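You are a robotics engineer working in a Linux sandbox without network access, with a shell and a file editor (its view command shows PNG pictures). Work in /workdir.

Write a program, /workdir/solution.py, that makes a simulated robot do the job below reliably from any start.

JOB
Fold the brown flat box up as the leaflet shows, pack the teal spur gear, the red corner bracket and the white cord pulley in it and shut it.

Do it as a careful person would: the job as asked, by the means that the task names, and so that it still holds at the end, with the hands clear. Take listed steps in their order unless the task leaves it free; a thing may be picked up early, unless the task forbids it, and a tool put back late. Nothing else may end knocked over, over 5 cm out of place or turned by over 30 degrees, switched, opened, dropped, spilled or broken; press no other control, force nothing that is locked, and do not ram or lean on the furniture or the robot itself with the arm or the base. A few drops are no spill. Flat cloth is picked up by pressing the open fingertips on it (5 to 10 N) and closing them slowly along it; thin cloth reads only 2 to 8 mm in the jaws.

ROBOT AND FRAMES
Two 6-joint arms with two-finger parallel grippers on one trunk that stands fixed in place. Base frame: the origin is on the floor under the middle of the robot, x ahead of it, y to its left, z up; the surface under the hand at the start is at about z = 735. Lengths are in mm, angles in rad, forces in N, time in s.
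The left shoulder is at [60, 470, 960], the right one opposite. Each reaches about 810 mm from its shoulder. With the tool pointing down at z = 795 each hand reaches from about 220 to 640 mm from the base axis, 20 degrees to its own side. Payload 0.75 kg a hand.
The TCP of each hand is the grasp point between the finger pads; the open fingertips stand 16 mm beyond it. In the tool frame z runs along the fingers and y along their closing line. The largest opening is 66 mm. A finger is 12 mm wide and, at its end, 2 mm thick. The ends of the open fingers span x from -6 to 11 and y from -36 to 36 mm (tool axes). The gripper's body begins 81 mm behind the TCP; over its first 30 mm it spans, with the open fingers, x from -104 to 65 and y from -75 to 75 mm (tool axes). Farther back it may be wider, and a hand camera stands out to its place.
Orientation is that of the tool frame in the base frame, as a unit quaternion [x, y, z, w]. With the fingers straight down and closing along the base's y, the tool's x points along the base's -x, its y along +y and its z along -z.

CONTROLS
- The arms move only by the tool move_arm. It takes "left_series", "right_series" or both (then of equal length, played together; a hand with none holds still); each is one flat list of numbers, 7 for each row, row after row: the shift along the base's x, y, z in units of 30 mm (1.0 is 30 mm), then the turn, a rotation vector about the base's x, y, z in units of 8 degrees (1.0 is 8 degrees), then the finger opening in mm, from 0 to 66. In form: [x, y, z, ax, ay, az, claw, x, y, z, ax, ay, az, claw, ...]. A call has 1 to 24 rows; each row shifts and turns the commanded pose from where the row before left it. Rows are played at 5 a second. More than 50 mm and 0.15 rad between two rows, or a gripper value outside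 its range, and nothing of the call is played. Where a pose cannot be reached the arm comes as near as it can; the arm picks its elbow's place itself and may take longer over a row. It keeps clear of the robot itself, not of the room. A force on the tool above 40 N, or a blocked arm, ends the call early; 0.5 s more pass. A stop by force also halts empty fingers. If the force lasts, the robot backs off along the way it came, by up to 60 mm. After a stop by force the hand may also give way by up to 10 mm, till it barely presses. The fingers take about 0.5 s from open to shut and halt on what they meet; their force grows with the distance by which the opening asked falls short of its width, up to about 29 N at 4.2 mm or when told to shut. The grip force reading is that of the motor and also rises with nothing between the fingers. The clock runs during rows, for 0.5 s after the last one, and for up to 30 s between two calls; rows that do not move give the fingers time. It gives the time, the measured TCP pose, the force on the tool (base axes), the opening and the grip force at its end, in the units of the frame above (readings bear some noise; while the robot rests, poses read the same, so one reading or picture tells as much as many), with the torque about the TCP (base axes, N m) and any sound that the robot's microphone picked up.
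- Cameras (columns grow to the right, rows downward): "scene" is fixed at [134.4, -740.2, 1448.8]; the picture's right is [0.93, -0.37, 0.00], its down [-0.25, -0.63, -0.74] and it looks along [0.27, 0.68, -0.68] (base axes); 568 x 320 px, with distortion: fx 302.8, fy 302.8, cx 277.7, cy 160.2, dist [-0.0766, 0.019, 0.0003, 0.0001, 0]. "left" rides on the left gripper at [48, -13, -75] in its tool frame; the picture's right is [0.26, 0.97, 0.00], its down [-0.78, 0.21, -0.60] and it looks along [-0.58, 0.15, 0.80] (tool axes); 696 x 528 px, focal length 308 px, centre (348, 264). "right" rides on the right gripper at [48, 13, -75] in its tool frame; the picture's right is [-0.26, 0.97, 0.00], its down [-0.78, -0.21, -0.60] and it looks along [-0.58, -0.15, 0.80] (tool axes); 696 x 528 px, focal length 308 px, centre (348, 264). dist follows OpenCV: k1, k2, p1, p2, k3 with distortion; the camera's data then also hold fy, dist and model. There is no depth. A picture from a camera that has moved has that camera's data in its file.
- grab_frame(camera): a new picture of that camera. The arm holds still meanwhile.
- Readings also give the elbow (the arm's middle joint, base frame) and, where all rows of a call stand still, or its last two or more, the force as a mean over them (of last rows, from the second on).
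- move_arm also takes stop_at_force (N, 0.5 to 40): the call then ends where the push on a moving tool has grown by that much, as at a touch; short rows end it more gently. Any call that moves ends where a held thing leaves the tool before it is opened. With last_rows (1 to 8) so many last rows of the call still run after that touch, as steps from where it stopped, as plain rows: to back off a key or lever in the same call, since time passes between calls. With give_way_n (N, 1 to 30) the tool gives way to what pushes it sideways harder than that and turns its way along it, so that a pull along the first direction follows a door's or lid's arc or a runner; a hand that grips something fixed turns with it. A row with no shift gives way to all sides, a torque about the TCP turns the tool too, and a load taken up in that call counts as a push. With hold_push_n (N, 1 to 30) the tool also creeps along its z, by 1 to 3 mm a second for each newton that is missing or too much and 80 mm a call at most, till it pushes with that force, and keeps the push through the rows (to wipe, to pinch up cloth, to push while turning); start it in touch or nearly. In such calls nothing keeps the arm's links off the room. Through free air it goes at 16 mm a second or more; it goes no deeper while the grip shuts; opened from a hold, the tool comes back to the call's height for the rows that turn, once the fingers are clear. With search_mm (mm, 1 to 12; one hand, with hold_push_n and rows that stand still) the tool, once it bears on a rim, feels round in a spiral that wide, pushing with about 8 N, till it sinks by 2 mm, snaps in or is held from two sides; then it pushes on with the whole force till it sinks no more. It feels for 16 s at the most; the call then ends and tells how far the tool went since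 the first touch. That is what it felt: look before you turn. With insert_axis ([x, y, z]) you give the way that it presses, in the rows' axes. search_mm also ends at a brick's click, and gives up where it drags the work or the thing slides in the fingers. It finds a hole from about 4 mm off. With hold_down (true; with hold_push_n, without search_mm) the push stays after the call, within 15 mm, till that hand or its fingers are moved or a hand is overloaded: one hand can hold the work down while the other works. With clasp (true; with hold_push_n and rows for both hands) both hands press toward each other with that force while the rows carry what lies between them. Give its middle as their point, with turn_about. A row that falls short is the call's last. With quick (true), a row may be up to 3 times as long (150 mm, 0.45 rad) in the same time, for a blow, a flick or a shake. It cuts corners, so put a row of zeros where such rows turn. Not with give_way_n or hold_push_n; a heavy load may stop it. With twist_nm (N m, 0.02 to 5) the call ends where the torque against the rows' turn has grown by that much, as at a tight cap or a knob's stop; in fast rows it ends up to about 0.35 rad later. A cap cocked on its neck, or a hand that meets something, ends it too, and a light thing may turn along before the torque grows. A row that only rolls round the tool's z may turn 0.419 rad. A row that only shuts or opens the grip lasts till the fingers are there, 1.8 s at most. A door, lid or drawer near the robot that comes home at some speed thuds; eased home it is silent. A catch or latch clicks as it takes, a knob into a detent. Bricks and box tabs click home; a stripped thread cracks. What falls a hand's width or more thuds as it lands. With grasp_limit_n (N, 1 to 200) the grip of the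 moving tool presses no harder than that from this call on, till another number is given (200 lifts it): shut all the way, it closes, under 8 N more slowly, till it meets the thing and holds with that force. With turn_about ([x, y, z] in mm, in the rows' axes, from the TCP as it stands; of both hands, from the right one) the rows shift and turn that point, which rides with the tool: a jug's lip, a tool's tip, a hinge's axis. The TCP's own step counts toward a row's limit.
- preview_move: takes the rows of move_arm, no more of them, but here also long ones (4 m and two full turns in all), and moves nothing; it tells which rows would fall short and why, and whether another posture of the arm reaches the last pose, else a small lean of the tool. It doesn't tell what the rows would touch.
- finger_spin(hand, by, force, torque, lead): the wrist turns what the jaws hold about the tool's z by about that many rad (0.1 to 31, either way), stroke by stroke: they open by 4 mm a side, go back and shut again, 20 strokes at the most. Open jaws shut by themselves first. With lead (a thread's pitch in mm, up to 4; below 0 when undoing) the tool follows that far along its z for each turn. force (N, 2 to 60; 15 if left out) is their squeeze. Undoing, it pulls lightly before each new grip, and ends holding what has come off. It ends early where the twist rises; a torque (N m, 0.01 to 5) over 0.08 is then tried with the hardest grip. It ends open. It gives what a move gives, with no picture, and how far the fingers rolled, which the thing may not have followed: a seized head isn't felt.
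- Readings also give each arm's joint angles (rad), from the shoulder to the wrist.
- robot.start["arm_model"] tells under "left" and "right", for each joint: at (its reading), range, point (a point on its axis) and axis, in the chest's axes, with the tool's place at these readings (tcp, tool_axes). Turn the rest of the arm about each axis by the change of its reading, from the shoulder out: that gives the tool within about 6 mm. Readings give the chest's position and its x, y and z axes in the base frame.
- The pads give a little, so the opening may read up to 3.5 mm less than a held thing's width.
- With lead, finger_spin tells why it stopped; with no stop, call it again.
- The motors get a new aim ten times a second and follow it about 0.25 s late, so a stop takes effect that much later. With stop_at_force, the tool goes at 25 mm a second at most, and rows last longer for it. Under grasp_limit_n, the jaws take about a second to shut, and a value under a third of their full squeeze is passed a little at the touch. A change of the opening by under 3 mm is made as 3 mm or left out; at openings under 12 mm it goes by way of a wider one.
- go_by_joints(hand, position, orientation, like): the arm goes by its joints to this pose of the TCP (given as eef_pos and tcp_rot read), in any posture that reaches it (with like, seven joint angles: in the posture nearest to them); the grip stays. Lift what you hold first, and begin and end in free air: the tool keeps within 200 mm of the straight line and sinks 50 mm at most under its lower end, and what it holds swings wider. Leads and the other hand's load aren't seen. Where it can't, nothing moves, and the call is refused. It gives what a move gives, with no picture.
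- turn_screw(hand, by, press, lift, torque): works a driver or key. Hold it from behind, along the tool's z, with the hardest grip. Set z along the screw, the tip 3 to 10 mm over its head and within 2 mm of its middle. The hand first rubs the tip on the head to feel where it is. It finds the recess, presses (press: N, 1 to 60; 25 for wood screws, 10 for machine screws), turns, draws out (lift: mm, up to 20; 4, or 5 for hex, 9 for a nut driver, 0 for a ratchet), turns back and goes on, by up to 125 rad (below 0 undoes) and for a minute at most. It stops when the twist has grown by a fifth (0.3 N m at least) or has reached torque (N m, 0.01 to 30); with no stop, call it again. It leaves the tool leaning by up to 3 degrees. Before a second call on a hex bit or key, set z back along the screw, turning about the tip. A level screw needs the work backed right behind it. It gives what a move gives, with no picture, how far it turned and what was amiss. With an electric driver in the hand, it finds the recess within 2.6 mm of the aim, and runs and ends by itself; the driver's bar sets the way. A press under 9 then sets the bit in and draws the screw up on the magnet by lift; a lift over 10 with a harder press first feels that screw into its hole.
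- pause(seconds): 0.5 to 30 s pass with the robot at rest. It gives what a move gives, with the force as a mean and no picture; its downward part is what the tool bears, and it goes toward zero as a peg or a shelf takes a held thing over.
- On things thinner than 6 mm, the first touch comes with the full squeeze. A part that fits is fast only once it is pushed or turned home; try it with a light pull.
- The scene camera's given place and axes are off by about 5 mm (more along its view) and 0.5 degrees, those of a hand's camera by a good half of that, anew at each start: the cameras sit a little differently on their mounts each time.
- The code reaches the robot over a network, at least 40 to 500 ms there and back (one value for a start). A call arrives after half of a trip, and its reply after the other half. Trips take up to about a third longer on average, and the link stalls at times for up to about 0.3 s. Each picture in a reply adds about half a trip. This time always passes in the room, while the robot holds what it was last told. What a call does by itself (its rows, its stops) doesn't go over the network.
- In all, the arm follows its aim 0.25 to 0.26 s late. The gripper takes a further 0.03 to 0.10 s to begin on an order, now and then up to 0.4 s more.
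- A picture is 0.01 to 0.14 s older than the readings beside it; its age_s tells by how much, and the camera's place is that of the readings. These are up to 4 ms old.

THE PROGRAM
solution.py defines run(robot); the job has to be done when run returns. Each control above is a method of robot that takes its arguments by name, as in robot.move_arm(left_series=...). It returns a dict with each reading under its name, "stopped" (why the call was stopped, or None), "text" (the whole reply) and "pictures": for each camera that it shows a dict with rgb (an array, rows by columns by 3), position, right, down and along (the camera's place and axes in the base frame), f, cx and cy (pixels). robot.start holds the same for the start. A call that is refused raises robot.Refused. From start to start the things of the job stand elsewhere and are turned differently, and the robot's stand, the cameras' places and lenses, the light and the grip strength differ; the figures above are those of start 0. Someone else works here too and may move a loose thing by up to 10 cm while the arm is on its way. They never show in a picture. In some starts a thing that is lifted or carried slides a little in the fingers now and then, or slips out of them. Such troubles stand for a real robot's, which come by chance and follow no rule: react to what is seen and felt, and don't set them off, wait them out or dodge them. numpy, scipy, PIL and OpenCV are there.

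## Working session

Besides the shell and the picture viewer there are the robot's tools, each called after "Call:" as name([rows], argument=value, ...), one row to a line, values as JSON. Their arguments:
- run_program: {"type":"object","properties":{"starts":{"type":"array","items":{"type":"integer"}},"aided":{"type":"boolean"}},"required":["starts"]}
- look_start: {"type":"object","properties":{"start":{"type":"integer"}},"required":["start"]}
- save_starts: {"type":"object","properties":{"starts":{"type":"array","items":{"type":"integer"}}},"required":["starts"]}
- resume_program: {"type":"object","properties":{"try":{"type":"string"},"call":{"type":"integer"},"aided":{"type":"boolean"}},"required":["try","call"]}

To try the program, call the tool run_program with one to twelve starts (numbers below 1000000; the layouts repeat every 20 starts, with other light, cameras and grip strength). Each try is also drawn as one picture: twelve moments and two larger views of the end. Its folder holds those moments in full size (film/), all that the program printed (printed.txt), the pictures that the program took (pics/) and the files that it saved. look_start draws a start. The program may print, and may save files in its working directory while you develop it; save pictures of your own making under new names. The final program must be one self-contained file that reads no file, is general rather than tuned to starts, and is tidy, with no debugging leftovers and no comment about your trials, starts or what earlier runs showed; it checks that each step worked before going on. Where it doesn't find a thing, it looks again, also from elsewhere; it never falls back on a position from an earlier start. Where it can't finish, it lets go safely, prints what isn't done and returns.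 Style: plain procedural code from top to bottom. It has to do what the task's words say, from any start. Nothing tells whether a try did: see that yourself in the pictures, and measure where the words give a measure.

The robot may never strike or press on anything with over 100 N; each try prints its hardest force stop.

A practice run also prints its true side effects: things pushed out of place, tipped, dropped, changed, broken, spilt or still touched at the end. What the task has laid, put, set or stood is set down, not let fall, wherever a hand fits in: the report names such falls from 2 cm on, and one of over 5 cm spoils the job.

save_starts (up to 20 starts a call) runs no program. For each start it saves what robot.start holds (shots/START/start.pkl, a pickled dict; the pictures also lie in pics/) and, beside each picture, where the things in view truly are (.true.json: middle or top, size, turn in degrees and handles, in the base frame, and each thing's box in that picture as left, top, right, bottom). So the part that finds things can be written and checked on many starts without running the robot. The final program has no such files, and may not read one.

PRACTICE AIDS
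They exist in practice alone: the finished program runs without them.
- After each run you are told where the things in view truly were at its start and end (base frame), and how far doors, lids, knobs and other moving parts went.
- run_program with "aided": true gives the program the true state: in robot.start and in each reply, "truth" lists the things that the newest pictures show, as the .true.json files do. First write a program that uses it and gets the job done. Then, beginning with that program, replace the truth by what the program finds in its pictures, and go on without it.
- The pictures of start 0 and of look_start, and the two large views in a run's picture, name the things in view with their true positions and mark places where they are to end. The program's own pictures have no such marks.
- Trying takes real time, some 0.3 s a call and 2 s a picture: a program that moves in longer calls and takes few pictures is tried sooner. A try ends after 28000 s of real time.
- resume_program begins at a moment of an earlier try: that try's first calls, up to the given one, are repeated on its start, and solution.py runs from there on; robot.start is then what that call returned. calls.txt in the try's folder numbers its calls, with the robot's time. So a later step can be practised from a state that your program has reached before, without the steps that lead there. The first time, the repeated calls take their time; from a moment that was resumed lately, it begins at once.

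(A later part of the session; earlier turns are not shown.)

```bash
cd /workdir && cat src/b_move.py && cat dev/f.sh && grep -n "" runs/064_start37/dbg.txt | sed -n '/STEP.*6\|step 6\|raise lid/,$p' | cut -c1-260 | head -90
```

```text
# ---------------------------------------------------------------- moving the soft arms

STIFFNESS = np.array([82, 210, 245, 43, 82, 20]) * 1000.0  # N mm / rad
# How far the joints lag their command: a constant pose offset (6), sag under three masses, friction (6).
LAG = np.array([-1, 0, -2, 0, 0, 0, -0.6, -0.9, -0.1, 4.3, 11.3, 9, 3, 3, 4])
LAG_SPREAD = np.array([1.5, 1.5, 3, 3, 3, 7, 0.15, 0.08, 0.03, 1, 1, 1, 0.7, 0.7, 1.3])
LOST_TRACK = np.diag(np.r_[[5] * 3, [10] * 3, [0] * 9] ** 2)  # doubt added when the robot has changed the command
NO_FORCE = np.zeros(3)


def lag_terms(hand, q, way):
    _, R, points, axes = chain(hand, q)
    masses = ((points[2], 2), (points[3], 3), (points[3] + 100 * R[:, 2], 6))
    weight = np.array([np.sum(axes * np.cross(p - points, [0, 0, -9.81]), 1) * (np.arange(6) < n)
                       for p, n in masses]).T
    weight[:, 2] -= weight[:, 1]
    load = np.ones(6)
    load[1] = 0.22 + abs(weight[1] @ [1, 1.5, 1]) / 9500
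    J = np.linalg.pinv(jacobian(hand, q))
    sag = weight / np.array([43, 265, 227, 10, 37, 10])[:, None]
    return np.hstack([J[:, :3], J[:, 3:] @ R / 1000, sag / 1000, np.diag(way * load) / 1000])


def learn_lag(hand):
    """After a move through free air: refine the lag model by where the arm came to rest."""
    A = lag_terms(hand, S.angles[hand], S.way[hand])
    miss = inverse(hand, *S.command[hand]) - read_angles(hand) - A @ S.lag[hand]
    if S.angles[hand][4] < 0.4 or abs(miss).max() > 0.2:
        return
    noise = np.array([1.5, 1.6, 2.2, 2.2, 2.5, 2.8]) / 1000 * np.where(abs(S.way[hand]) > 0.99, 1, 4)
    P = S.lag_cov[hand] + np.diag(LAG_SPREAD * 0.05) ** 2
    if np.linalg.norm(jacobian(hand, S.angles[hand])[:3] @ miss) > 9:
        P = P + 4 * LOST_TRACK
    K = P @ A.T @ np.linalg.inv(A @ P @ A.T + np.diag(noise ** 2))
    S.lag[hand] = S.lag[hand] + K @ miss
    S.lag_cov[hand] = P - K @ A @ P


def take_over(hand):
    """After a stop the command is the one that bears the arm's weight where it stands."""
    q = read_angles(hand)
    S.way[hand], S.angles[hand] = np.zeros(6), q
    S.command[hand] = chain(hand, q + lag_terms(hand, q, S.way[hand]) @ S.lag[hand])[:2]
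    S.lag_cov[hand] = S.lag_cov[hand] + LOST_TRACK


def steer(hand, point):
    """From now on the aims of this hand mean this point of the tool."""
    place, R, grip, force = S.aim[hand]
    S.aim[hand] = (place + R @ (point - S.point[hand]), R, grip, force)
    S.point[hand] = np.array(point, float)


def aim(place, R, grip, force=NO_FORCE):
    return np.array(place, float), R, grip, np.array(force, float)


def blend(a, b, t):
    return aim(a[0] + (b[0] - a[0]) * t, rot(unrot(b[1] @ a[1].T) * t) @ a[1], a[2] + (b[2] - a[2]) * t,
               a[3] + (b[3] - a[3]) * t)


def row_for(hand, target):
    """One row of move_arm that makes up for the joints' lag and presses with the target's force."""
    place, R, grip, force = target
    q = motor_angles(hand, place - R @ S.point[hand], R)
    S.way[hand] = np.clip(S.way[hand] + (q - S.angles[hand]) / 0.002, -1, 1)
    S.angles[hand] = q
    torque = jacobian(hand, q).T @ np.r_[force, np.cross(R @ S.point[hand], force)]
    tcp, R = chain(hand, q + lag_terms(hand, q, S.way[hand]) @ S.lag[hand] + torque / STIFFNESS)[:2]
    shift, turn = tcp - S.command[hand][0], unrot(R @ S.command[hand][1].T)
    part = min(1, 48 / (np.linalg.norm(shift) + 1e-9), 0.145 / (np.linalg.norm(turn) + 1e-9))
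    S.command[hand] = (S.command[hand][0] + part * shift, rot(part * turn) @ S.command[hand][1])
    return [float(v) for v in np.r_[part * shift / 30, part * turn / (8 * DEG), np.clip(grip, 0, OPEN)]]


def move(step=25.0, wait=0, free=False, carrying=False, squeeze=None, **paths):
    """Lead one hand or both through aims (one, or a list), by rows of at most step mm.
    Gives False if a carried thing was lost; a stop by force raises RuntimeError."""
    paths = {h: [S.aim[h]] + (p if isinstance(p, list) else [p]) for h, p in paths.items()}
    todo = []
    for i in range(1, max(len(p) for p in paths.values())):
        legs = {h: (p[min(i - 1, len(p) - 1)], p[min(i, len(p) - 1)]) for h, p in paths.items()}
        count = max(max(np.linalg.norm(b[0] - a[0]) / step, np.linalg.norm(unrot(b[1] @ a[1].T)) / 0.1,
                        np.linalg.norm(b[3] - a[3]) / 3, abs(b[2] - a[2]) / 15) for a, b in legs.values())
        count = max(1, int(np.ceil(count - 0.01)))
        todo += [{h: blend(a, b, k / count) for h, (a, b) in legs.items()} for k in range(1, count + 1)]
    todo += todo[-1:] * wait
    while todo:
        rows, todo = todo[:24], todo[24:]
        series = {h + '_series': sum((row_for(h, r[h]) for r in rows), []) for h in rows[0]}
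        S.reply = S.robot.move_arm(**series, **({'grasp_limit_n': squeeze} if squeeze else {}))
        S.clicked |= 'click' in str(S.reply.get('heard'))
        for h in re.findall(r'(left|right) hand out of reach', S.reply['text']):
            S.lag_cov[h] = S.lag_cov[h] + LOST_TRACK
        stopped = S.reply['stopped']
        if stopped:
            done = int((re.findall(r'row (\d+)', stopped) or [len(rows)])[0])
            todo = [{**S.aim, **row} for row in rows[done - 1:done] * 3 + rows[done:] + todo]
            for h in HANDS:
                take_over(h)
            if carrying or 'left the tool' not in stopped:
                for h in HANDS:
                    S.aim[h] = aim(where(h), true_tool(h, read_angles(h), S.x)[1], todo[0][h][2])
                if 'left the tool' not in stopped:
                    raise RuntimeError(stopped)
                return False
    for h, path in paths.items():
        S.aim[h] = path[-1]
        if free:
            learn_lag(h)
    return True
#!/bin/bash
sed -e 's/FS[0-9]*?* NS[0-9]*?* //; s/FFE[0-9]*?* //; s/FBE[0-9]*?* //; s/NFE[0-9]*?* //; s/NBE[0-9]*?* //g; s/ FW9[0-9]?* NW[0-9]*?*//' | cut -c1-${1:-170}
5:#### STEP 1 lay it where both hands reach its sides t 67.3 real 64
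6:edge 205.0
7:in way ['white cord pulley'] brac 257.7,185.9 46 T[257.0, 184.0, 743.0] | gear 470.4,144.3 1 T[469.0, 140.0, 743.0] | pull 306.3,82.9 2 T[305.0, 79.0, 743.0]
8:('down', 'white cord pulley', 14) l -211.6,155.0,10.8 e 1.0,-1.1,-0.8 F4 T[413,-158,-29 ]
9:('gripped', 41.0) l -212.6,156.3,8.6 e 1.9,-2.4,1.4 F5 T[413,-158,-29 ]
10:spot white cord pulley 510.0,205.0,735.0
11:('set', 'white cord pulley', True, 41.0) l -89.3,362.2,10.3 e -2.1,-3.1,-0.3 F3 T[413,-158,-29 ]
12:released white cord pulley 4.0,1.3 0.8 [514.0, 201.0, 743.0]
13:in way [] brac 266.4,180.6 52 T[257.0, 184.0, 743.0] | gear 470.5,144.5 0 T[469.0, 140.0, 743.0] | pull 514.4,206.3 1 T[514.0, 201.0, 743.0]
14:look right True 99 E[414.6,-153.0,-29.3 ] T[413,-158,-29 ]
15:  lag miss left 3.5,-3.7,3.0 -0.6,-0.5,-0.2
16:slid l -104.2,205.0,3.4 e 5.0,-0.7,2.2 F7 r 28.6,-145.7,4.8 e -6.0,2.3,-1.8 F26 T[408,-102,-12 ]
17:CL slide
18:look right True 99 E[409.4,-96.6,-12.0 ] T[408,-102,-12 ]
19:slid l -14.5,173.1,3.4 e -2.9,0.8,-0.0 F14 r -2.6,-199.2,4.6 e -0.8,0.9,-1.6 F20 T[402,-98,-11 ]
20:CL slide
21:look right True 99 E[403.7,-93.1,-10.9 ] T[402,-98,-11 ]
22:#### RESULT 1 True E[403.7,-93.1,-10.9 ] T[402,-98,-11 ]
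23:== checkpoint s1 call 104
24:#### STEP 2 fold the sides up t 193.4 real 185
25:  lag miss left -2.2,-2.3,4.0 -0.5,-0.3,0.0
26:land r 111.8,-49.4,4.9 e -0.2,1.4,0.2 F16 l -40.9,-28.5,5.0 e -4.1,-1.5,0.6 F28 T[402,-99,-11 ]
27:raised r 107.3,-49.9,26.5 e 0.1,1.9,0.2 F21 l -41.2,-28.7,5.1 e -3.8,-1.3,0.5 F28 T[402,-99,-11 FS24]
28:lifted r 121.1,-48.2,28.3 e -1.5,0.2,1.1 F16 T[402,-99,-11 FS8]
29:CL lift far side
30:60 r 96.9,-67.7,42.5 e -2.5,-2.3,-1.9 F17 l -41.2,-28.8,5.0 e -3.8,-1.2,0.6 F30 T[402,-99,-11 FS55]
31:('over', 190, np.float64(5.9)) r 46.5,-68.2,31.5 e -3.9,-1.8,-4.5 F13 T[402,-99,-11 FS140 FFE-9 FBE-9]
32:('over', 240, np.float64(5.0)) r 45.7,-68.1,31.0 e -3.1,-1.9,-4.0 F11 T[402,-99,-11 FS141 FFE-13 FBE-13]
33:('over', 290, np.float64(3.3)) r 44.7,-68.2,29.6 e -2.0,-1.8,-2.6 F10 T[402,-99,-11 FS143 FFE-17 FBE-17]
34:('over', 339, np.float64(2.6)) r 44.4,-68.1,29.0 e -1.7,-1.9,-2.0 F12 T[402,-99,-11 FS144 FFE-21 FBE-21]
35:('over', 379, np.float64(2.0)) r 43.9,-68.2,28.5 e -1.2,-1.8,-1.5 F13 T[402,-99,-11 FS145 FFE-24 FBE-24]
36:('over', 408, np.float64(0.7)) r 43.0,-68.1,27.6 e -0.4,-1.9,-0.6 F14 T[402,-99,-11 FS146 FFE-27 FBE-27]
37:('over', 408, np.float64(0.2)) r 42.7,-68.2,27.2 e -0.1,-1.8,-0.2 F13 T[402,-99,-11 FS147 FFE-28 FBE-28]
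38:('over', 408, np.float64(0.0)) r 42.6,-68.2,27.1 e 0.0,-1.8,-0.1 F12 T[402,-99,-11 FS147 FFE-29 FBE-28]
39:('over', 408, np.float64(0.2)) r 42.5,-68.3,27.3 e 0.1,-1.7,-0.3 F12 T[402,-99,-11 FS147 FFE-30 FBE-30]
40:('over', 408, np.float64(-0.1)) r 42.4,-68.3,27.1 e 0.2,-1.7,-0.1 F13 T[402,-99,-11 FS148 FFE-31 FBE-31]
41:('over', 408, np.float64(-0.3)) r 42.2,-68.4,26.9 e 0.4,-1.6,0.1 F13 T[402,-99,-11 FS148 FFE-33 FBE-33]
42:folded r 87.5,-70.3,44.0 e -0.3,0.3,0.2 F12 T[402,-99,-11 FS88 FFE-15 FBE-15]
43:CL push far side
44:look right True 92 E[403.5,-94.7,-11.1 FS86 FFE-16 FBE-15] T[402,-100,-11 FS88 FFE-15 FBE-15]
45:land l -110.8,48.4,3.7 e -0.8,-0.4,-0.3 F22 r 44.8,33.7,6.9 e -4.8,-3.7,-1.3 F28 T[402,-100,-11 FS88 FFE-15 FBE-15]
46:raised l -108.8,48.3,18.7 e 1.4,-0.3,6.3 F13 r 45.0,33.7,6.9 e -5.0,-3.7,-1.3 F26 T[402,-100,-11 FS88 NS16 FFE-15 FBE-15]
47:lifted l -117.3,48.7,20.4 e -2.4,-0.7,1.2 F17 T[402,-100,-11 FS88 NS2 FFE-15 FBE-15]
48:CL lift near side
49:60 l -104.7,69.1,32.5 e 10.3,0.9,6.4 F11 r 47.0,31.5,6.8 e -7.0,-1.5,-1.2 F25 T[404,-102,-12 FS87 NS37 FFE-15 FBE-15]
50:('over', 190, np.float64(3.6)) l -43.8,69.1,28.8 e 1.2,0.9,-3.5 F21 T[405,-103,-12 FS87 NS138 FFE-15 FBE-15 NFE-7 NBE-7]
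51:('over', 240, np.float64(2.7)) l -43.3,69.2,28.1 e 0.6,0.8,-2.8 F20 T[405,-103,-12 FS87 NS140 FFE-15 FBE-15 NFE-11 NBE-11]
52:('over', 281, np.float64(1.2)) l -42.4,69.2,26.9 e -0.3,0.8,-1.6 F12 T[405,-103,-12 FS87 NS142 FFE-15 FBE-15 NFE-15 NBE-15]
53:('over', 300, np.float64(0.8)) l -42.2,69.2,26.5 e -0.5,0.8,-1.2 F22 T[405,-103,-12 FS87 NS143 FFE-15 FBE-15 NFE-17 NBE-17]
54:('over', 311, np.float64(0.6)) l -42.1,69.2,26.4 e -0.6,0.8,-1.1 F16 T[405,-103,-12 FS87 NS143 FFE-15 FBE-15 NFE-18 NBE-18]
55:('over', 311, np.float64(0.6)) l -41.9,69.2,26.5 e -0.8,0.8,-1.2 F15 T[405,-103,-12 FS87 NS143 FFE-15 FBE-15 NFE-18 NBE-18]
56:('over', 311, np.float64(0.6)) l -41.8,69.2,26.5 e -0.9,0.8,-1.2 F15 T[405,-103,-12 FS87 NS143 FFE-15 FBE-15 NFE-19 NBE-19]
57:('over', 311, np.float64(0.5)) l -41.8,69.2,26.4 e -0.9,0.8,-1.1 F14 T[405,-103,-12 FS87 NS143 FFE-15 FBE-15 NFE-20 NBE-20]
58:folded l -85.0,71.2,41.5 e -2.1,-1.2,1.0 F18 T[405,-103,-12 FS87 NS84 FFE-15 FBE-15 NFE-7 NBE-7]
59:CL push near side
60:look right True 89 E[406.3,-98.5,-11.9 FS86 NS83 FFE-16 FBE-15 NFE-12 NBE-7] T[405,-104,-12 FS87 NS84 FFE-15 FBE-15 NFE-7 NBE-7]
61:#### RESULT 2 True E[406.3,-98.5,-11.9 FS86 NS83 FFE-16 FBE-15 NFE-12 NBE-7] T[405,-104,-12 FS87 NS84 FFE-15? FBE-15 NFE-7 NBE-7]
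62:== checkpoint s2 call 157
63:#### STEP 3 lay it where both hands reach its ends t 317.3 real 313
64:in way ['red corner bracket', 'teal spur gear'] brac 257.7,185.9 48 T[257.0, 184.0, 743.0] | gear 470.4,143.8 1 T[469.0, 140.0, 743.0] | pull 514.0,206.3 1 T[514.0, 201.0, 743.0]
65:('down', 'red corner bracket', 14) l -205.3,248.6,3.1 e 0.6,-2.1,0.9 F4 T[405,-104,-12 FS87? NS84 FFE-15? FBE-15? NFE-7 NBE-7]
66:('gripped', 55.1) l -204.4,247.3,3.4 e -0.2,-0.8,0.6 F7 T[405,-104,-12 FS87? NS84 FFE-15? FBE-15? NFE-7 NBE-7]
67:spot red corner bracket 545.0,140.0,735.0
68:('set', 'red corner bracket', True, 55.1) l 84.6,263.1,2.8 e 2.0,-1.2,1.2 F15 T[405,-104,-12 FS87 NS84? FFE-15 FBE-15? NFE-7 NBE-7]
69:released red corner bracket 2.0,1.8 18.1 [542.0, 136.0, 743.0]
70:('down', 'teal spur gear', 14) l 11.6,252.4,4.4 e 1.7,-2.0,-0.4 F7 T[405,-104,-12 FS87 NS84 FFE-15 FBE-15? NFE-7 NBE-7]
71:('gripped', 45.7) l 12.7,250.8,4.6 e 0.6,-0.4,-0.6 F5 T[405,-104,-12 FS87 NS84 FFE-15 FBE-15? NFE-7 NBE-7]
72:spot teal spur gear 590.0,200.0,735.0
73:  lag miss left -0.2,-5.1,2.2 -0.2,-0.4,-0.3
74:('set', 'teal spur gear', True, 45.7) l 118.4,334.8,4.4 e -0.2,-4.8,-0.4 F15 T[405,-104,-12 FS87? NS84? FFE-15 FBE-15 NFE-7? NBE-7]
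75:released teal spur gear 2.1,3.8 8.8 [590.0, 199.0, 743.0]
76:in way [] brac 544.8,141.3 9 T[542.0, 136.0, 743.0] | gear 591.4,203.7 4 T[590.0, 199.0, 743.0] | pull 514.2,205.8 1 T[514.0, 201.0, 743.0]
77:look left True 93 E[406.3,-98.9,-12.0 FS86 NS83 FFE-16 FBE-15 NFE-7 NBE-7] T[405,-104,-12 FS87 NS84 FFE-15 FBE-15? NFE-7 NBE-7]
78:  lag miss left -1.5,-4.7,-0.2 0.1,-0.1,0.1
79:slid l -95.4,239.0,3.4 e 0.5,0.9,-0.1 F12 r -9.9,-130.5,4.6 e -9.5,6.2,-1.6 F25 T[378,-32,-3 FS87? NS84? FFE-15 FBE-15 NFE-7 NBE-7]
80:CL slide
81:look left True 90 E[379.7,-26.9,-2.4 FS86 NS82 FFE-16 FBE-15 NFE-7 NBE-7] T[379,-32,-3 FS87 NS84 FFE-15 FBE-15? NFE-7 NBE-7]
82:slid l -22.9,176.9,3.2 e -0.5,-0.2,-0.2 F13 r -8.8,-194.3,4.8 e -2.5,1.9,-1.8 F24 T[364,-22,0 FS87? NS84? FFE-15 FBE-15? NFE-7 NBE-7]
83:CL slide
84:look left True 88 E[364.9,-16.2,0.0 FS86 NS82 FFE-16 FBE-15 NFE-7 NBE-7] T[364,-22,0 FS87 NS84 FFE-15 FBE-15? NFE-7 NBE-7]
85:#### RESULT 3 True E[364.9,-16.2,0.0 FS86 NS82 FFE-16 FBE-15 NFE-7 NBE-7] T[364,-22,0 FS87? NS84? FFE-15? FBE-15 NFE-7 NBE-7]
86:== checkpoint s3 call 231
87:#### STEP 4 fold the ears in t 471.9 real 448
88:look left True 93 E[365.0,-16.6,0.0 FS86 NS82 FFE-16 FBE-15 NFE-7 NBE-7] T[364,-22,0 FS87 NS84 FFE-15 FBE-15? NFE-7 NBE-7]
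89:  lag miss left 2.2,-4.7,3.7 -0.5,-0.2,-0.0
90:('pinched', 2.2) l 106.1,121.6,31.1 e -1.7,-0.0,3.1 F8 T[364,-22,0 FS85 NS84? FFE-17 FBE-15 NFE-7? NBE-7]
91:over l 72.1,49.8,35.8 e -0.1,0.3,0.6 F6 T[364,-22,0 FS86 NS84? FFE146 FBE-15 NFE-7? NBE-7 L2]
92:bent l 57.5,83.4,78.2 e -0.6,2.0,-0.7 F5 T[364,-21,0 FS86 NS84? FFE86 FBE-15 NFE-7? NBE-7]
93:CL far front ear
94:('pinched', 1.8) l -99.1,123.0,32.7 e -1.5,-0.2,1.4 F8 T[364,-21,0 FS86? NS83 FFE86? FBE-15 NFE-6 NBE-7]
```

```bash
cd /workdir && for s in 37 137; do echo == $s; sed -n '/STEP 6/,$p' runs/064_start$s/dbg.txt | dev/f.sh 200 | head -44; done
```

```text
== 37
#### STEP 6 fold the back wall up t 746.4 real 754
look right True 86 E[365.9,-11.3,-0.5 FW90 WT90 IW90] T[366,-16,-1 FS89 NS89 FFE90? FBE87 NFE90 FW90? WT91 IW88?]
land r -0.1,-318.5,4.3 e 0.1,4.3,0.2 F20 l -1.9,8.5,3.0 e 1.9,1.5,0.6 F23 T[368,-19,-1 FW90 WT91 IW88]
raised r 2.4,-275.7,129.9 e -2.4,2.7,-0.6 F9 l -1.3,8.9,3.0 e 1.3,1.1,0.7 F23 T[368,-18,-1 FW90 WT91 IW88 L36 FL4]
set r 1.9,-321.1,131.2 e -1.9,-1.0,1.6 F7 l -1.4,8.8,3.1 e 1.4,1.2,0.5 F26 T[369,-18,-1 FW90 WT91 IW88 L36?]
under r 0.2,-297.7,37.9 e -0.2,-1.0,3.1 F4 l -1.2,8.7,3.1 e 1.2,1.3,0.6 F25 T[369,-18,-1 FW90 WT91 IW88 L10]
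('pinched', 1.8) r 0.8,-284.6,123.9 e -0.8,0.0,2.6 F5 l -1.2,8.6,3.1 e 1.2,1.4,0.5 F25 T[369,-18,-1 FW90 WT91 IW88 L30]
('lid', 39) r 1.9,-242.6,176.0 e -1.9,-1.9,3.0 F7 l -0.9,8.0,3.3 e 0.9,2.0,0.3 F23 T[369,-19,-1 FW90 WT91 IW88 L26 FL-4]
('lid', 56) r 0.5,-186.3,214.8 e -0.5,0.6,2.6 F10 l -1.4,7.5,3.5 e 1.4,2.5,0.2 F23 T[369,-20,-1 FW90 WT91 IW88 BW50 L21 FL-2]
('lid', 90) r 0.7,-49.7,232.0 e -0.7,1.6,4.0 F18 l -1.5,7.6,3.1 e 1.5,2.4,0.6 F21 T[368,-20,-1 FW90 WT91 IW88 BW85 L20 FL-2]
up r 0.6,-48.3,232.1 e -0.6,0.2,3.9 F10 l -1.4,7.6,3.1 e 1.4,2.4,0.6 F22 T[368,-20,-1 FW90 WT91 IW88 BW86 L19 FL-2]
rest r -17.7,-232.3,235.2 e -1.4,-1.5,2.8 F8 l -1.0,7.1,3.1 e 1.0,2.9,0.6 F21 T[369,-20,-1 FW90 WT91 IW88 BW39 L16?]
CL raise lid
look right True 89 E[368.5,-12.7,-0.4 FW90 WT90 IW90 BW38 L16] T[369,-20,-1 FS89? NS89? FFE90? FBE87 NFE90 FW90 WT91 IW88 BW39 L16]
#### RESULT 6 True E[368.5,-12.7,-0.4 FW90 WT90 IW90 BW38 L16] T[369,-20,-1 FS89? NS89? FFE90? FBE87 NFE90 FW90 WT91 IW88 BW39 L16]
== checkpoint s6 call 352
#### STEP 7 fold the wings and the flap in t 832.0 real 845
('pinched', 1.8) r 119.3,-203.2,134.9 e 1.7,-1.3,3.9 F6 T[370,-22,-1 FW90 WT91 IW88 BW39 L16]
over r 70.6,-184.2,152.5 e -5.3,2.7,2.9 F11 T[370,-23,-1 FW90 WT91 IW89 BW48 L4 FW125 FL-23]
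bent r 97.4,-200.1,190.3 e -1.7,-0.5,0.7 F7 T[370,-23,-1 FW90 WT91 IW89 BW38 L10? FW73 FL-10]
CL far wing
astride r 79.2,-193.1,145.8 e -2.8,0.2,-1.2 F11 T[370,-23,-1 FW90 WT91 IW89 BW28 L10 FW73 FL-10]
('squeezed', 45.4, 0.1) r 63.3,-186.5,145.3 e 2.4,-5.7,-0.1 F8 T[370,-23,-1 FW90 WT91 IW89 BW28 L10 FW73 FL-10]
('squeezed', 12.6, 0.1) r 56.8,-198.9,139.6 e -1.2,-1.1,-0.1 F10 T[370,-23,-1 FW90 WT91 IW89 BW28 L10 FW73 FL-10]
held r 56.7,-200.0,139.8 e -1.1,0.0,-0.2 F6 T[370,-23,-1 FW90 WT91 IW89 BW28 L10 FW73 FL-10]
wing r 99.2,-269.0,207.0 e -2.5,1.3,0.8 F6 T[370,-24,-1 FW90 WT91 IW89 BW28 L10? FW73? FL-10]
CL far wing
look right True 73 E[370.0,-15.8,-0.4 FW90 WT90 IW90 BW38 L16 FW98] T[370,-23,-1 FS89? NS89? FFE90? FBE87 NFE90 FW90 WT91 IW89 BW28 L10 FW73 FL-10]
  lag miss left 5.4,0.1,3.5 -0.3,-0.3,0.3
  lag miss right -4.2,1.2,1.5 -0.2,0.2,0.5
('pinched', 0.0) r -120.1,-205.1,138.1 e -0.9,0.8,0.9 F3 T[371,-25,-1 FW90 WT91 IW89 BW28 L10? FW73? FL-10]
TROUBLE fold_wing ('near wing',) the near wing is not between the fingers T[371,-25,-1 FW90 WT91 IW89 BW28 L10? FW73? FL-10]
  lag miss right -0.3,1.0,-4.8 0.1,0.1,0.2
look right True 71 E[371.3,-13.8,-0.5 FW90 WT90 IW90 BW38 L16 FW98] T[371,-22,-1 FS89? NS89? FFE90? FBE87 NFE90 FW90 WT91 IW89 BW29 L10 FW73 FL-10]
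('pinched', 0.0) r -121.5,-203.8,136.8 e 0.5,-0.4,2.3 F4 T[372,-24,-1 FW90 WT91 IW89 BW29 L10? FW73? FL-10?]
TROUBLE fold_wing ('near wing',) the near wing is not between the fingers T[372,-24,-1 FW90 WT91 IW89 BW29 L10? FW73? FL-10?]
look right True 71 E[372.7,-12.7,-0.7 FW90 WT90 IW90 BW38 L16 FW98] T[373,-20,-1 FS89? NS89? FFE90? FBE87 NFE90 FW90 WT91 IW89 BW29 L10 FW73 FL-10]
  lag miss left -0.3,2.9,-3.9 0.4,-0.1,0.1
('pinched', 0.0) r -121.8,-204.2,137.1 e 0.8,0.1,2.1 F1 T[373,-20,-1 FW90 WT91 IW89 BW29 L10? FW73? FL-10]
TROUBLE fold_wing ('near wing',) the near wing is not between the fingers T[373,-20,-1 FW90 WT91 IW89 BW29 L10? FW73? FL-10]
look right True 72 E[373.1,-9.0,-0.5 FW90 WT90 IW90 BW38 L16 FW97] T[373,-17,-1 FS89? NS89? FFE90? FBE87 NFE90 FW90 WT91 IW89 BW30 L10 FW73 FL-10]
('pinched', 0.0) r -122.9,-204.5,134.3 e 1.9,0.4,4.8 F2 T[374,-17,-1 FW90 WT91 IW89 BW30 L10? FW73? FL-10]
TROUBLE fold_wing ('near wing',) the near wing is not between the fingers T[374,-17,-1 FW90 WT91 IW89 BW30 L10? FW73? FL-10]
look right True 72 E[374.3,-6.1,-0.4 FW90 WT90 IW90 BW38 L16 FW98] T[374,-14,-1 FS89? NS89? FFE90? FBE87 NFE90 FW90 WT91 IW89 BW30 L10 FW73 FL-10]
== 137
#### STEP 6 fold the back wall up t 770.9 real 766
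look right True 88 E[369.9,-13.2,-1.3 FW90 WT90 IW90] T[369,-11,-2 FS89 NS89 FFE90? FBE87 NFE90 FW90? WT87 IW92?]
land r 0.6,-313.8,6.6 e -0.6,-0.3,-1.2 F10 l -2.5,11.0,2.5 e 2.5,-1.0,1.1 F26 T[370,-12,-2 FW90 WT87 IW92]
raised r -1.9,-262.9,131.4 e 1.9,-10.1,-1.2 F4 l -2.2,10.7,2.5 e 2.2,-0.7,1.1 F24 T[370,-12,-2 FW90 WT87 IW92 L12?]
set r 0.5,-319.8,134.5 e -0.5,-2.3,-0.2 F8 l -2.2,10.7,2.6 e 2.2,-0.7,1.1 F27 T[370,-12,-2 FW90 WT87 IW92 L12?]
under r -2.9,-297.9,39.9 e 2.9,-0.7,1.1 F1 l -2.1,10.8,2.6 e 2.1,-0.8,1.1 F25 T[370,-12,-2 FW90 WT87 IW92 L8]
('pinched', 1.9) r -0.3,-284.2,124.3 e 0.3,-0.4,2.3 F5 l -2.0,10.7,2.6 e 2.0,-0.7,1.1 F25 T[370,-12,-1 FW90 WT87 IW92 L25]
('lid', 39) r -1.2,-242.4,178.0 e 1.2,-2.1,0.9 F10 l -2.2,9.3,2.6 e 2.2,0.7,1.1 F21 T[370,-13,-2 FW90 WT87 IW92 L19 FL-2]
('lid', 56) r -1.0,-183.4,216.7 e 1.0,-2.3,0.7 F11 l -1.9,8.5,2.7 e 1.9,1.5,1.0 F21 T[370,-14,-2 FW90 WT87 IW92 BW52 L19 FL-2]
('lid', 90) r 0.5,-48.7,234.5 e -0.5,0.7,1.5 F18 l -1.9,8.5,2.7 e 1.9,1.5,1.0 F20 T[370,-14,-2 FW90 WT87 IW92 BW88 L16]
up r 0.8,-47.7,234.4 e -0.8,-0.4,1.6 F15 l -1.9,8.5,2.7 e 1.9,1.5,1.0 F20 T[370,-14,-2 FW90 WT87 IW92 BW89 L14]
rest r -18.4,-230.5,237.3 e -0.7,-3.2,0.7 F7 l -1.7,8.4,2.7 e 1.7,1.6,1.0 F20 T[371,-14,-2 FW90 WT87 IW92 BW39 L10?]
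CL raise lid
  scan 38.0 -> {'back wall': 30, 'lid': 16} 6363.0
look right True 89 E[371.9,-16.0,-1.6 FW90 WT90 IW90 BW39 L9] T[371,-14,-2 FS89? NS89? FFE90? FBE87 NFE90 FW90 WT87 IW92 BW39 L9]
#### RESULT 6 True E[371.9,-16.0,-1.6 FW90 WT90 IW90 BW39 L9] T[371,-14,-2 FS89? NS89? FFE90? FBE87 NFE90 FW90 WT87 IW92 BW39 L9]
== checkpoint s6 call 355
#### STEP 7 fold the wings and the flap in t 856.5 real 856
('pinched', 1.9) r 120.7,-213.0,129.9 e 0.3,-1.9,0.7 F10 T[371,-14,-2 FW90 WT87 IW92 BW39 L9?]
over r 65.9,-193.8,149.5 e -0.6,-0.1,0.0 F11 T[370,-15,-2 FW90 WT87 IW92 BW43 L3 FW125 FL-14]
bent r 95.5,-216.4,183.0 e 0.1,-0.3,-0.2 F5 T[370,-15,-2 FW90 WT87 IW92 BW39 L6? FW73]
CL far wing
astride r 76.7,-203.7,139.4 e -0.3,-0.3,-1.8 F10 T[370,-15,-2 FW90 WT87 IW92 BW42 L8 FW73]
('squeezed', 45.8, 0.4) r 68.0,-202.7,140.6 e -2.3,-0.7,-2.3 F14 T[370,-15,-2 FW90 WT87 IW92 BW42 L9 FW113]
  ! 372 stopped in row 6 (right hand): the held thing left the tool; the commanded pose is now the measured one stopped in row 6 (right hand): the held thing left the tool; the commanded pose is now t
  take over left 4.8,-7.2,15.8
  take over right 3.8,0.4,6.8
('squeezed', 13.8, 2.5) r 58.5,-213.0,131.5 e -2.9,2.4,0.3 F7 T[370,-14,-2 FW90 WT87 IW92 BW38 L8 FW160]
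held r 58.6,-211.9,131.5 e -3.0,1.3,0.3 F6 T[370,-13,-2 FW90 WT87 IW92 BW38 L8 FW160]
wing r 98.7,-284.8,192.7 e -2.0,-0.3,-0.4 F6 T[370,-13,-2 FW90 WT87 IW92 BW39 L10? FW92?]
CL far wing
look right True 79 E[370.7,-13.3,-2.1 FW90 WT90 IW90 BW38 L10 FW91] T[369,-12,-2 FS89? NS89? FFE90? FBE87 NFE90 FW90 WT87 IW92 BW39 L9 FW92]
('pinched', 1.9) r -119.4,-213.8,129.5 e -1.6,-1.0,1.0 F3 T[370,-13,-2 FW90 WT87 IW92 BW39 L9 FW92?]
over r -66.9,-194.3,147.4 e 1.5,0.5,2.0 F11 T[371,-13,-2 FW90 WT87 IW92 BW39 L8 FL-25]
bent r -96.9,-215.0,183.0 e 1.3,-1.5,-0.2 F6 T[371,-13,-2 FW90 WT87 IW92 BW39 L6? FL-12]
CL near wing
astride r -77.6,-203.5,136.5 e 1.1,-0.6,1.1 F6 T[371,-13,-2 FW90 WT87 IW92 BW43 L9 FL-11]
('squeezed', 45.8, 1.5) r -70.7,-199.2,138.3 e 5.0,-4.1,-0.1 F12 T[371,-13,-2 FW90 WT87 IW92 BW43 L12 FL-10]
('squeezed', 13.4, 2.1) r -60.1,-207.3,130.3 e 4.5,-3.2,1.5 F5 T[371,-13,-2 FW90 WT87 IW92 BW40 L8 FL-6]
held r -59.3,-207.9,130.0 e 3.7,-2.6,1.8 F5 T[372,-14,-2 FW90 WT87 IW92 BW39 L8 FL-6]
wing r -94.6,-284.4,192.4 e -2.1,-0.6,0.1 F5 T[372,-14,-2 FW90 WT87 IW92 BW40 L9? FL-6]
CL near wing
look right True 75 E[373.7,-16.6,-1.6 FW90 WT90 IW90 BW38 L10] T[372,-14,-2 FS89? NS89? FFE90? FBE87 NFE90 FW90 WT87 IW92 BW40 L9 FW92 NW92 FL-6]
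('pinched', 1.9) r 0.4,-252.1,173.6 e -0.4,-2.3,0.7 F5 T[373,-15,-2 FW90 WT87 IW92 BW38 L10]
```

```bash
cd /workdir && for d in runs/064_start*; do echo $d $(sed -n '/STEP 7/,/STEP 8/p' $d/dbg.txt | grep -E "^(\('pinched|over|bent|astride|wing)" | sed -E 's/.*T\[[^ ]* (.*)\]/\1/' | grep -oE "(BW|L|FL)-?[0-9]+" | tr '\n' ' ' | cut -c1-230); done; cat dev/hooks.py | head -120
```

```text
runs/064_start104 BW38 L16 BW42 L10 FL-16 BW38 L11 FL-5 BW42 L15 FL-5 BW39 L16 FL-2 BW38 L16 FL-2 BW38 L15 FL-26 BW39 L14 FL-12 BW43 L15 FL-12 BW39 L16 FL-7 BW38 L16 BW35 L22 FL96 BW37 L16 FL56
runs/064_start106 BW37 L14 BW41 L9 FL-20 BW37 L10 FL-9 BW41 L14 FL-9 BW38 L15 FL-6 BW36 L14 FL-6 BW38 L12 FL-17 BW36 L13 FL-9 BW41 L14 FL-9 BW38 L14 FL-4 BW37 L14 BW34 L19 FL97 BW36 L15 FL56
runs/064_start110 BW39 L15 BW46 L6 FL-21 BW39 L11 FL-9 BW43 L15 FL-8 BW39 L15 FL-6 BW37 L15 FL-6 BW36 L18 FL-20 BW37 L15 FL-10 BW42 L15 FL-9 BW40 L15 FL-3 BW38 L15 BW37 L18 FL98 BW38 L15 FL56
runs/064_start112 BW38 L16 BW40 L13 FL-16 BW38 L13 FL-6 BW42 L15 FL-5 BW39 L16 FL-3 BW37 L16 FL-3 BW38 L15 FL-21 BW38 L14 FL-9 BW42 L15 FL-9 BW39 L16 FL-4 BW39 L16 BW34 L22 FL97 BW37 L16 FL56
runs/064_start113 BW36 L14 BW40 L10 FL-17 BW37 L11 FL-6 BW40 L14 FL-6 BW38 L14 FL-3 BW34 L15 FL-3 BW33 L18 FL-21 BW34 L14 FL-9 BW40 L14 FL-9 BW38 L14 FL-4 BW36 L14 BW33 L19 FL98 BW35 L14 FL57
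runs/064_start121 BW38 L16 BW43 L8 FL-14 BW38 L11 BW41 L15 BW39 L16 BW38 L16 BW40 L13 FL-24 BW38 L12 FL-11 BW43 L16 FL-10 BW39 L16 FL-5 BW37 L17 BW35 L20 FL97 BW38 L16 FL56
runs/064_start123 BW37 L15 BW40 L10 FL-17 BW37 L11 FL-6 BW40 L15 FL-6 BW38 L16 FL-3 BW36 L15 FL-4 BW36 L15 FL-19 BW36 L15 FL-8 BW41 L15 FL-8 BW38 L15 FL-4 BW36 L15 BW32 L22 FL96 BW35 L15 FL56
runs/064_start128 BW37 L14 BW42 L7 FL-16 BW37 L10 FL-5 BW41 L14 FL-5 BW38 L15 FL-2 BW37 L14 FL-2 BW38 L12 FL-23 BW38 L11 FL-11 BW42 L14 FL-10 BW39 L14 FL-6 BW37 L14 BW35 L17 FL97 BW37 L15 FL56
runs/064_start135 BW39 L16 BW46 L7 FL-19 BW38 L12 FL-8 BW43 L16 FL-8 BW40 L16 FL-5 BW38 L16 FL-5 BW39 L14 FL-18 BW39 L15 FL-8 BW43 L16 FL-8 BW40 L16 FL-5 BW39 L16 FL-2 BW36 L22 FL95 BW40 L16 FL55
runs/064_start137 BW39 L9 BW43 L3 FL-14 BW39 L6 BW42 L8 BW39 L10 BW39 L9 BW39 L8 FL-25 BW39 L6 FL-12 BW43 L9 FL-11 BW40 L9 FL-6 BW38 L10 BW36 L14 FL97 BW39 L10 FL55
runs/064_start138 BW38 L15 BW45 L8 FL-18 BW40 L11 FL-8 BW43 L14 FL-7 BW40 L15 FL-5 BW38 L15 FL-5 BW42 L11 FL-28 BW39 L10 FL-14 BW44 L14 FL-13 BW40 L15 FL-10 BW38 L16 BW36 L21 FL96 BW39 L15 FL55
runs/064_start37 BW39 L16 BW48 L4 FL-23 BW38 L10 FL-10 BW28 L10 FL-10 BW28 L10 FL-10 BW28 L10 FL-10 BW29 L10 FL-10 BW29 L10 FL-10 BW30 L10 FL-10
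# ---- development hooks
import pickle,time,os,copy
D=SimpleNamespace(log=[],calls=0,truth={},t0=time.time())
def fmt(v): return ','.join(f'{x:.1f}' for x in v)
def say(*a):
    with open('dbg.txt','a') as f: print(*[fmt(x) if isinstance(x,np.ndarray) else (round(x,1) if isinstance(x,float) else x) for x in a],file=f)
class Spy:
    def __init__(s,r): s.r=r;s.start=r.start;s.Refused=r.Refused;s.note(r.start)
    def note(s,r):
        D.fresh={t['name']:t for t in r.get('truth') or []};D.truth.update(D.fresh)
    def __getattr__(s,n):
        def f(**k):
            r=getattr(s.r,n)(**k);D.calls+=1;s.note(r)
            extra=[l for l in r.get('text','').split('\n') if not l.startswith(('left_','right_','chest','time_s','right joints','left joints','stops so far'))]
            if n=='move_arm' and (extra or r['stopped']): say('  !',D.calls,r['stopped'],' '.join(extra)[:200])
            if n=='grab_frame': D.pic=r['pictures'][k['camera']]
            return r
        return f
TN={'far side':'left side','near side':'right side','far front ear':'left front ear','far back ear':'left back ear','near front ear':'right front ear','near back ear':'right back ear','far wing':'left lid wing','near wing':'right lid wing','flap':'lid flap'}
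def tang(n):
    t=D.truth.get('brown flat box '+TN.get(n,n));return t['now'] if t else 0.
def abbr(n): return ''.join(w[0] for w in n.split()).upper() if n!='flap' else 'FL'
def tbox():
    b=D.truth.get('brown flat box');return np.array([*b['centre'][:2],(b['yaw']+360)%360-180]) if b else np.zeros(3)
def state():
    b=D.truth.get('brown flat box',{})
    return f"T[{','.join('%.0f'%v for v in tbox())}{' tilt%s'%b['tilt'] if b.get('tilt') else ''} "+' '.join(f"{abbr(n)}{tang(n):.0f}{'' if 'brown flat box '+TN.get(n,n) in D.fresh else '?'}" for n in NAMES[1:] if abs(tang(n))>1.5)+']'
def est(): return f"E[{fmt(S.x[BOX]/[1,1,DEG])} "+' '.join(f"{abbr(n)}{angle(n):.0f}" for n in NAMES[1:] if abs(angle(n))>1.5)+']'
def rep(tag,*hs): say(tag,*[f"{h[0]} {fmt(in_box(where(h)))} e {fmt(box_axes().T@(S.aim[h][0]-where(h)))} F{np.linalg.norm(S.reply[h+'_wrist_force']):.0f}" for h in hs],state())
def snapshot(): return copy.deepcopy({k:v for k,v in vars(S).items() if k!='robot' and k!='reply'})|{'reply':{k:v for k,v in S.reply.items() if k not in('pictures','arm_model')}}
_snap=snap
def snap(name):
    v=_snap(name);D.log.append(dict(name=name,pic=D.pic,S=snapshot(),truth=copy.deepcopy(D.truth),call=D.calls));return v
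_fit=fit
def fit(view,*a):
    t=time.time();r=_fit(view,*a)
    if D.verbose: say(f' fit#{len(D.log)-1}',view.name,round(r,2)*100,est(),state())
    return r
D.verbose=True
def checkpoint(name):
    pickle.dump((snapshot(),D.truth),open(f'cp_{name}.pkl','wb'));say('== checkpoint',name,'call',D.calls)
def restore(robot,path):
    s,t=pickle.load(open(path,'rb'));S.felt={h:np.array([0,0,2.5]) for h in HANDS};vars(S).update(s);S.clicked=False;S.robot=robot;S.reply=robot.start;D.truth={**t,**D.truth}
def run(robot):
    try: main(Spy(robot))
    finally: pickle.dump(D.log,open('log.pkl','wb'));say('real',round(time.time()-D.t0),'calls',D.calls)
def cheat():
    "estimate := truth + gauge offset"
    S.x[BOX]=(tbox()+D.gauge)*[1,1,DEG]
    for n in NAMES[1:]: S.x[INDEX[n]]=tang(n)*DEG
D.gauge=np.array([3.4,-5.3,0])
def peek(hand,x,y,turn=0,lean=20,toward=0,dist=250,z=25):
    t=at(x,y,z);r=heading(hand,t);go_to(hand,view_of(hand,t,tool(r+turn,lean,r+toward),dist));v=snap(hand);say('peek',len(D.log)-1,state());return v
_learn_lag=learn_lag
def learn_lag(h):
    A=lag_terms(h,S.angles[h],S.way[h]);miss=inverse(h,*S.command[h])-read_angles(h)-A@S.lag[h];d=jacobian(h,S.angles[h])@miss
    if np.linalg.norm(d[:3])>4.5: say('  lag miss',h,d[:3],d[3:]/DEG)
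    _learn_lag(h)
_take_over=take_over
def take_over(h):
    _take_over(h);say('  take over',h,S.command[h][0]-read_pose(h)[0])
def parts_report():
    return ' | '.join(f"{n.split()[-1][:4]} {fmt(S.parts[n].place[:2]) if n in S.parts else None} {S.parts[n].flaw if n in S.parts else 0:.0f} T{D.truth[n]['centre'] if n in D.truth else None}" for n in PARTS)
def steps(first=0,last=99):
    D.verbose=False
    for i,(what,step) in list(enumerate(STEPS))[first:last]:
        say('#### STEP',i,what,'t',S.reply['time_s'],'real',round(time.time()-D.t0))
        try: ok=step()
        except Exception as e:
            import traceback;say('EXC',traceback.format_exc()[-600:]);ok=False
        say('#### RESULT',i,ok,est(),state());checkpoint(f's{i}')
        if not ok: return False
    return True
```

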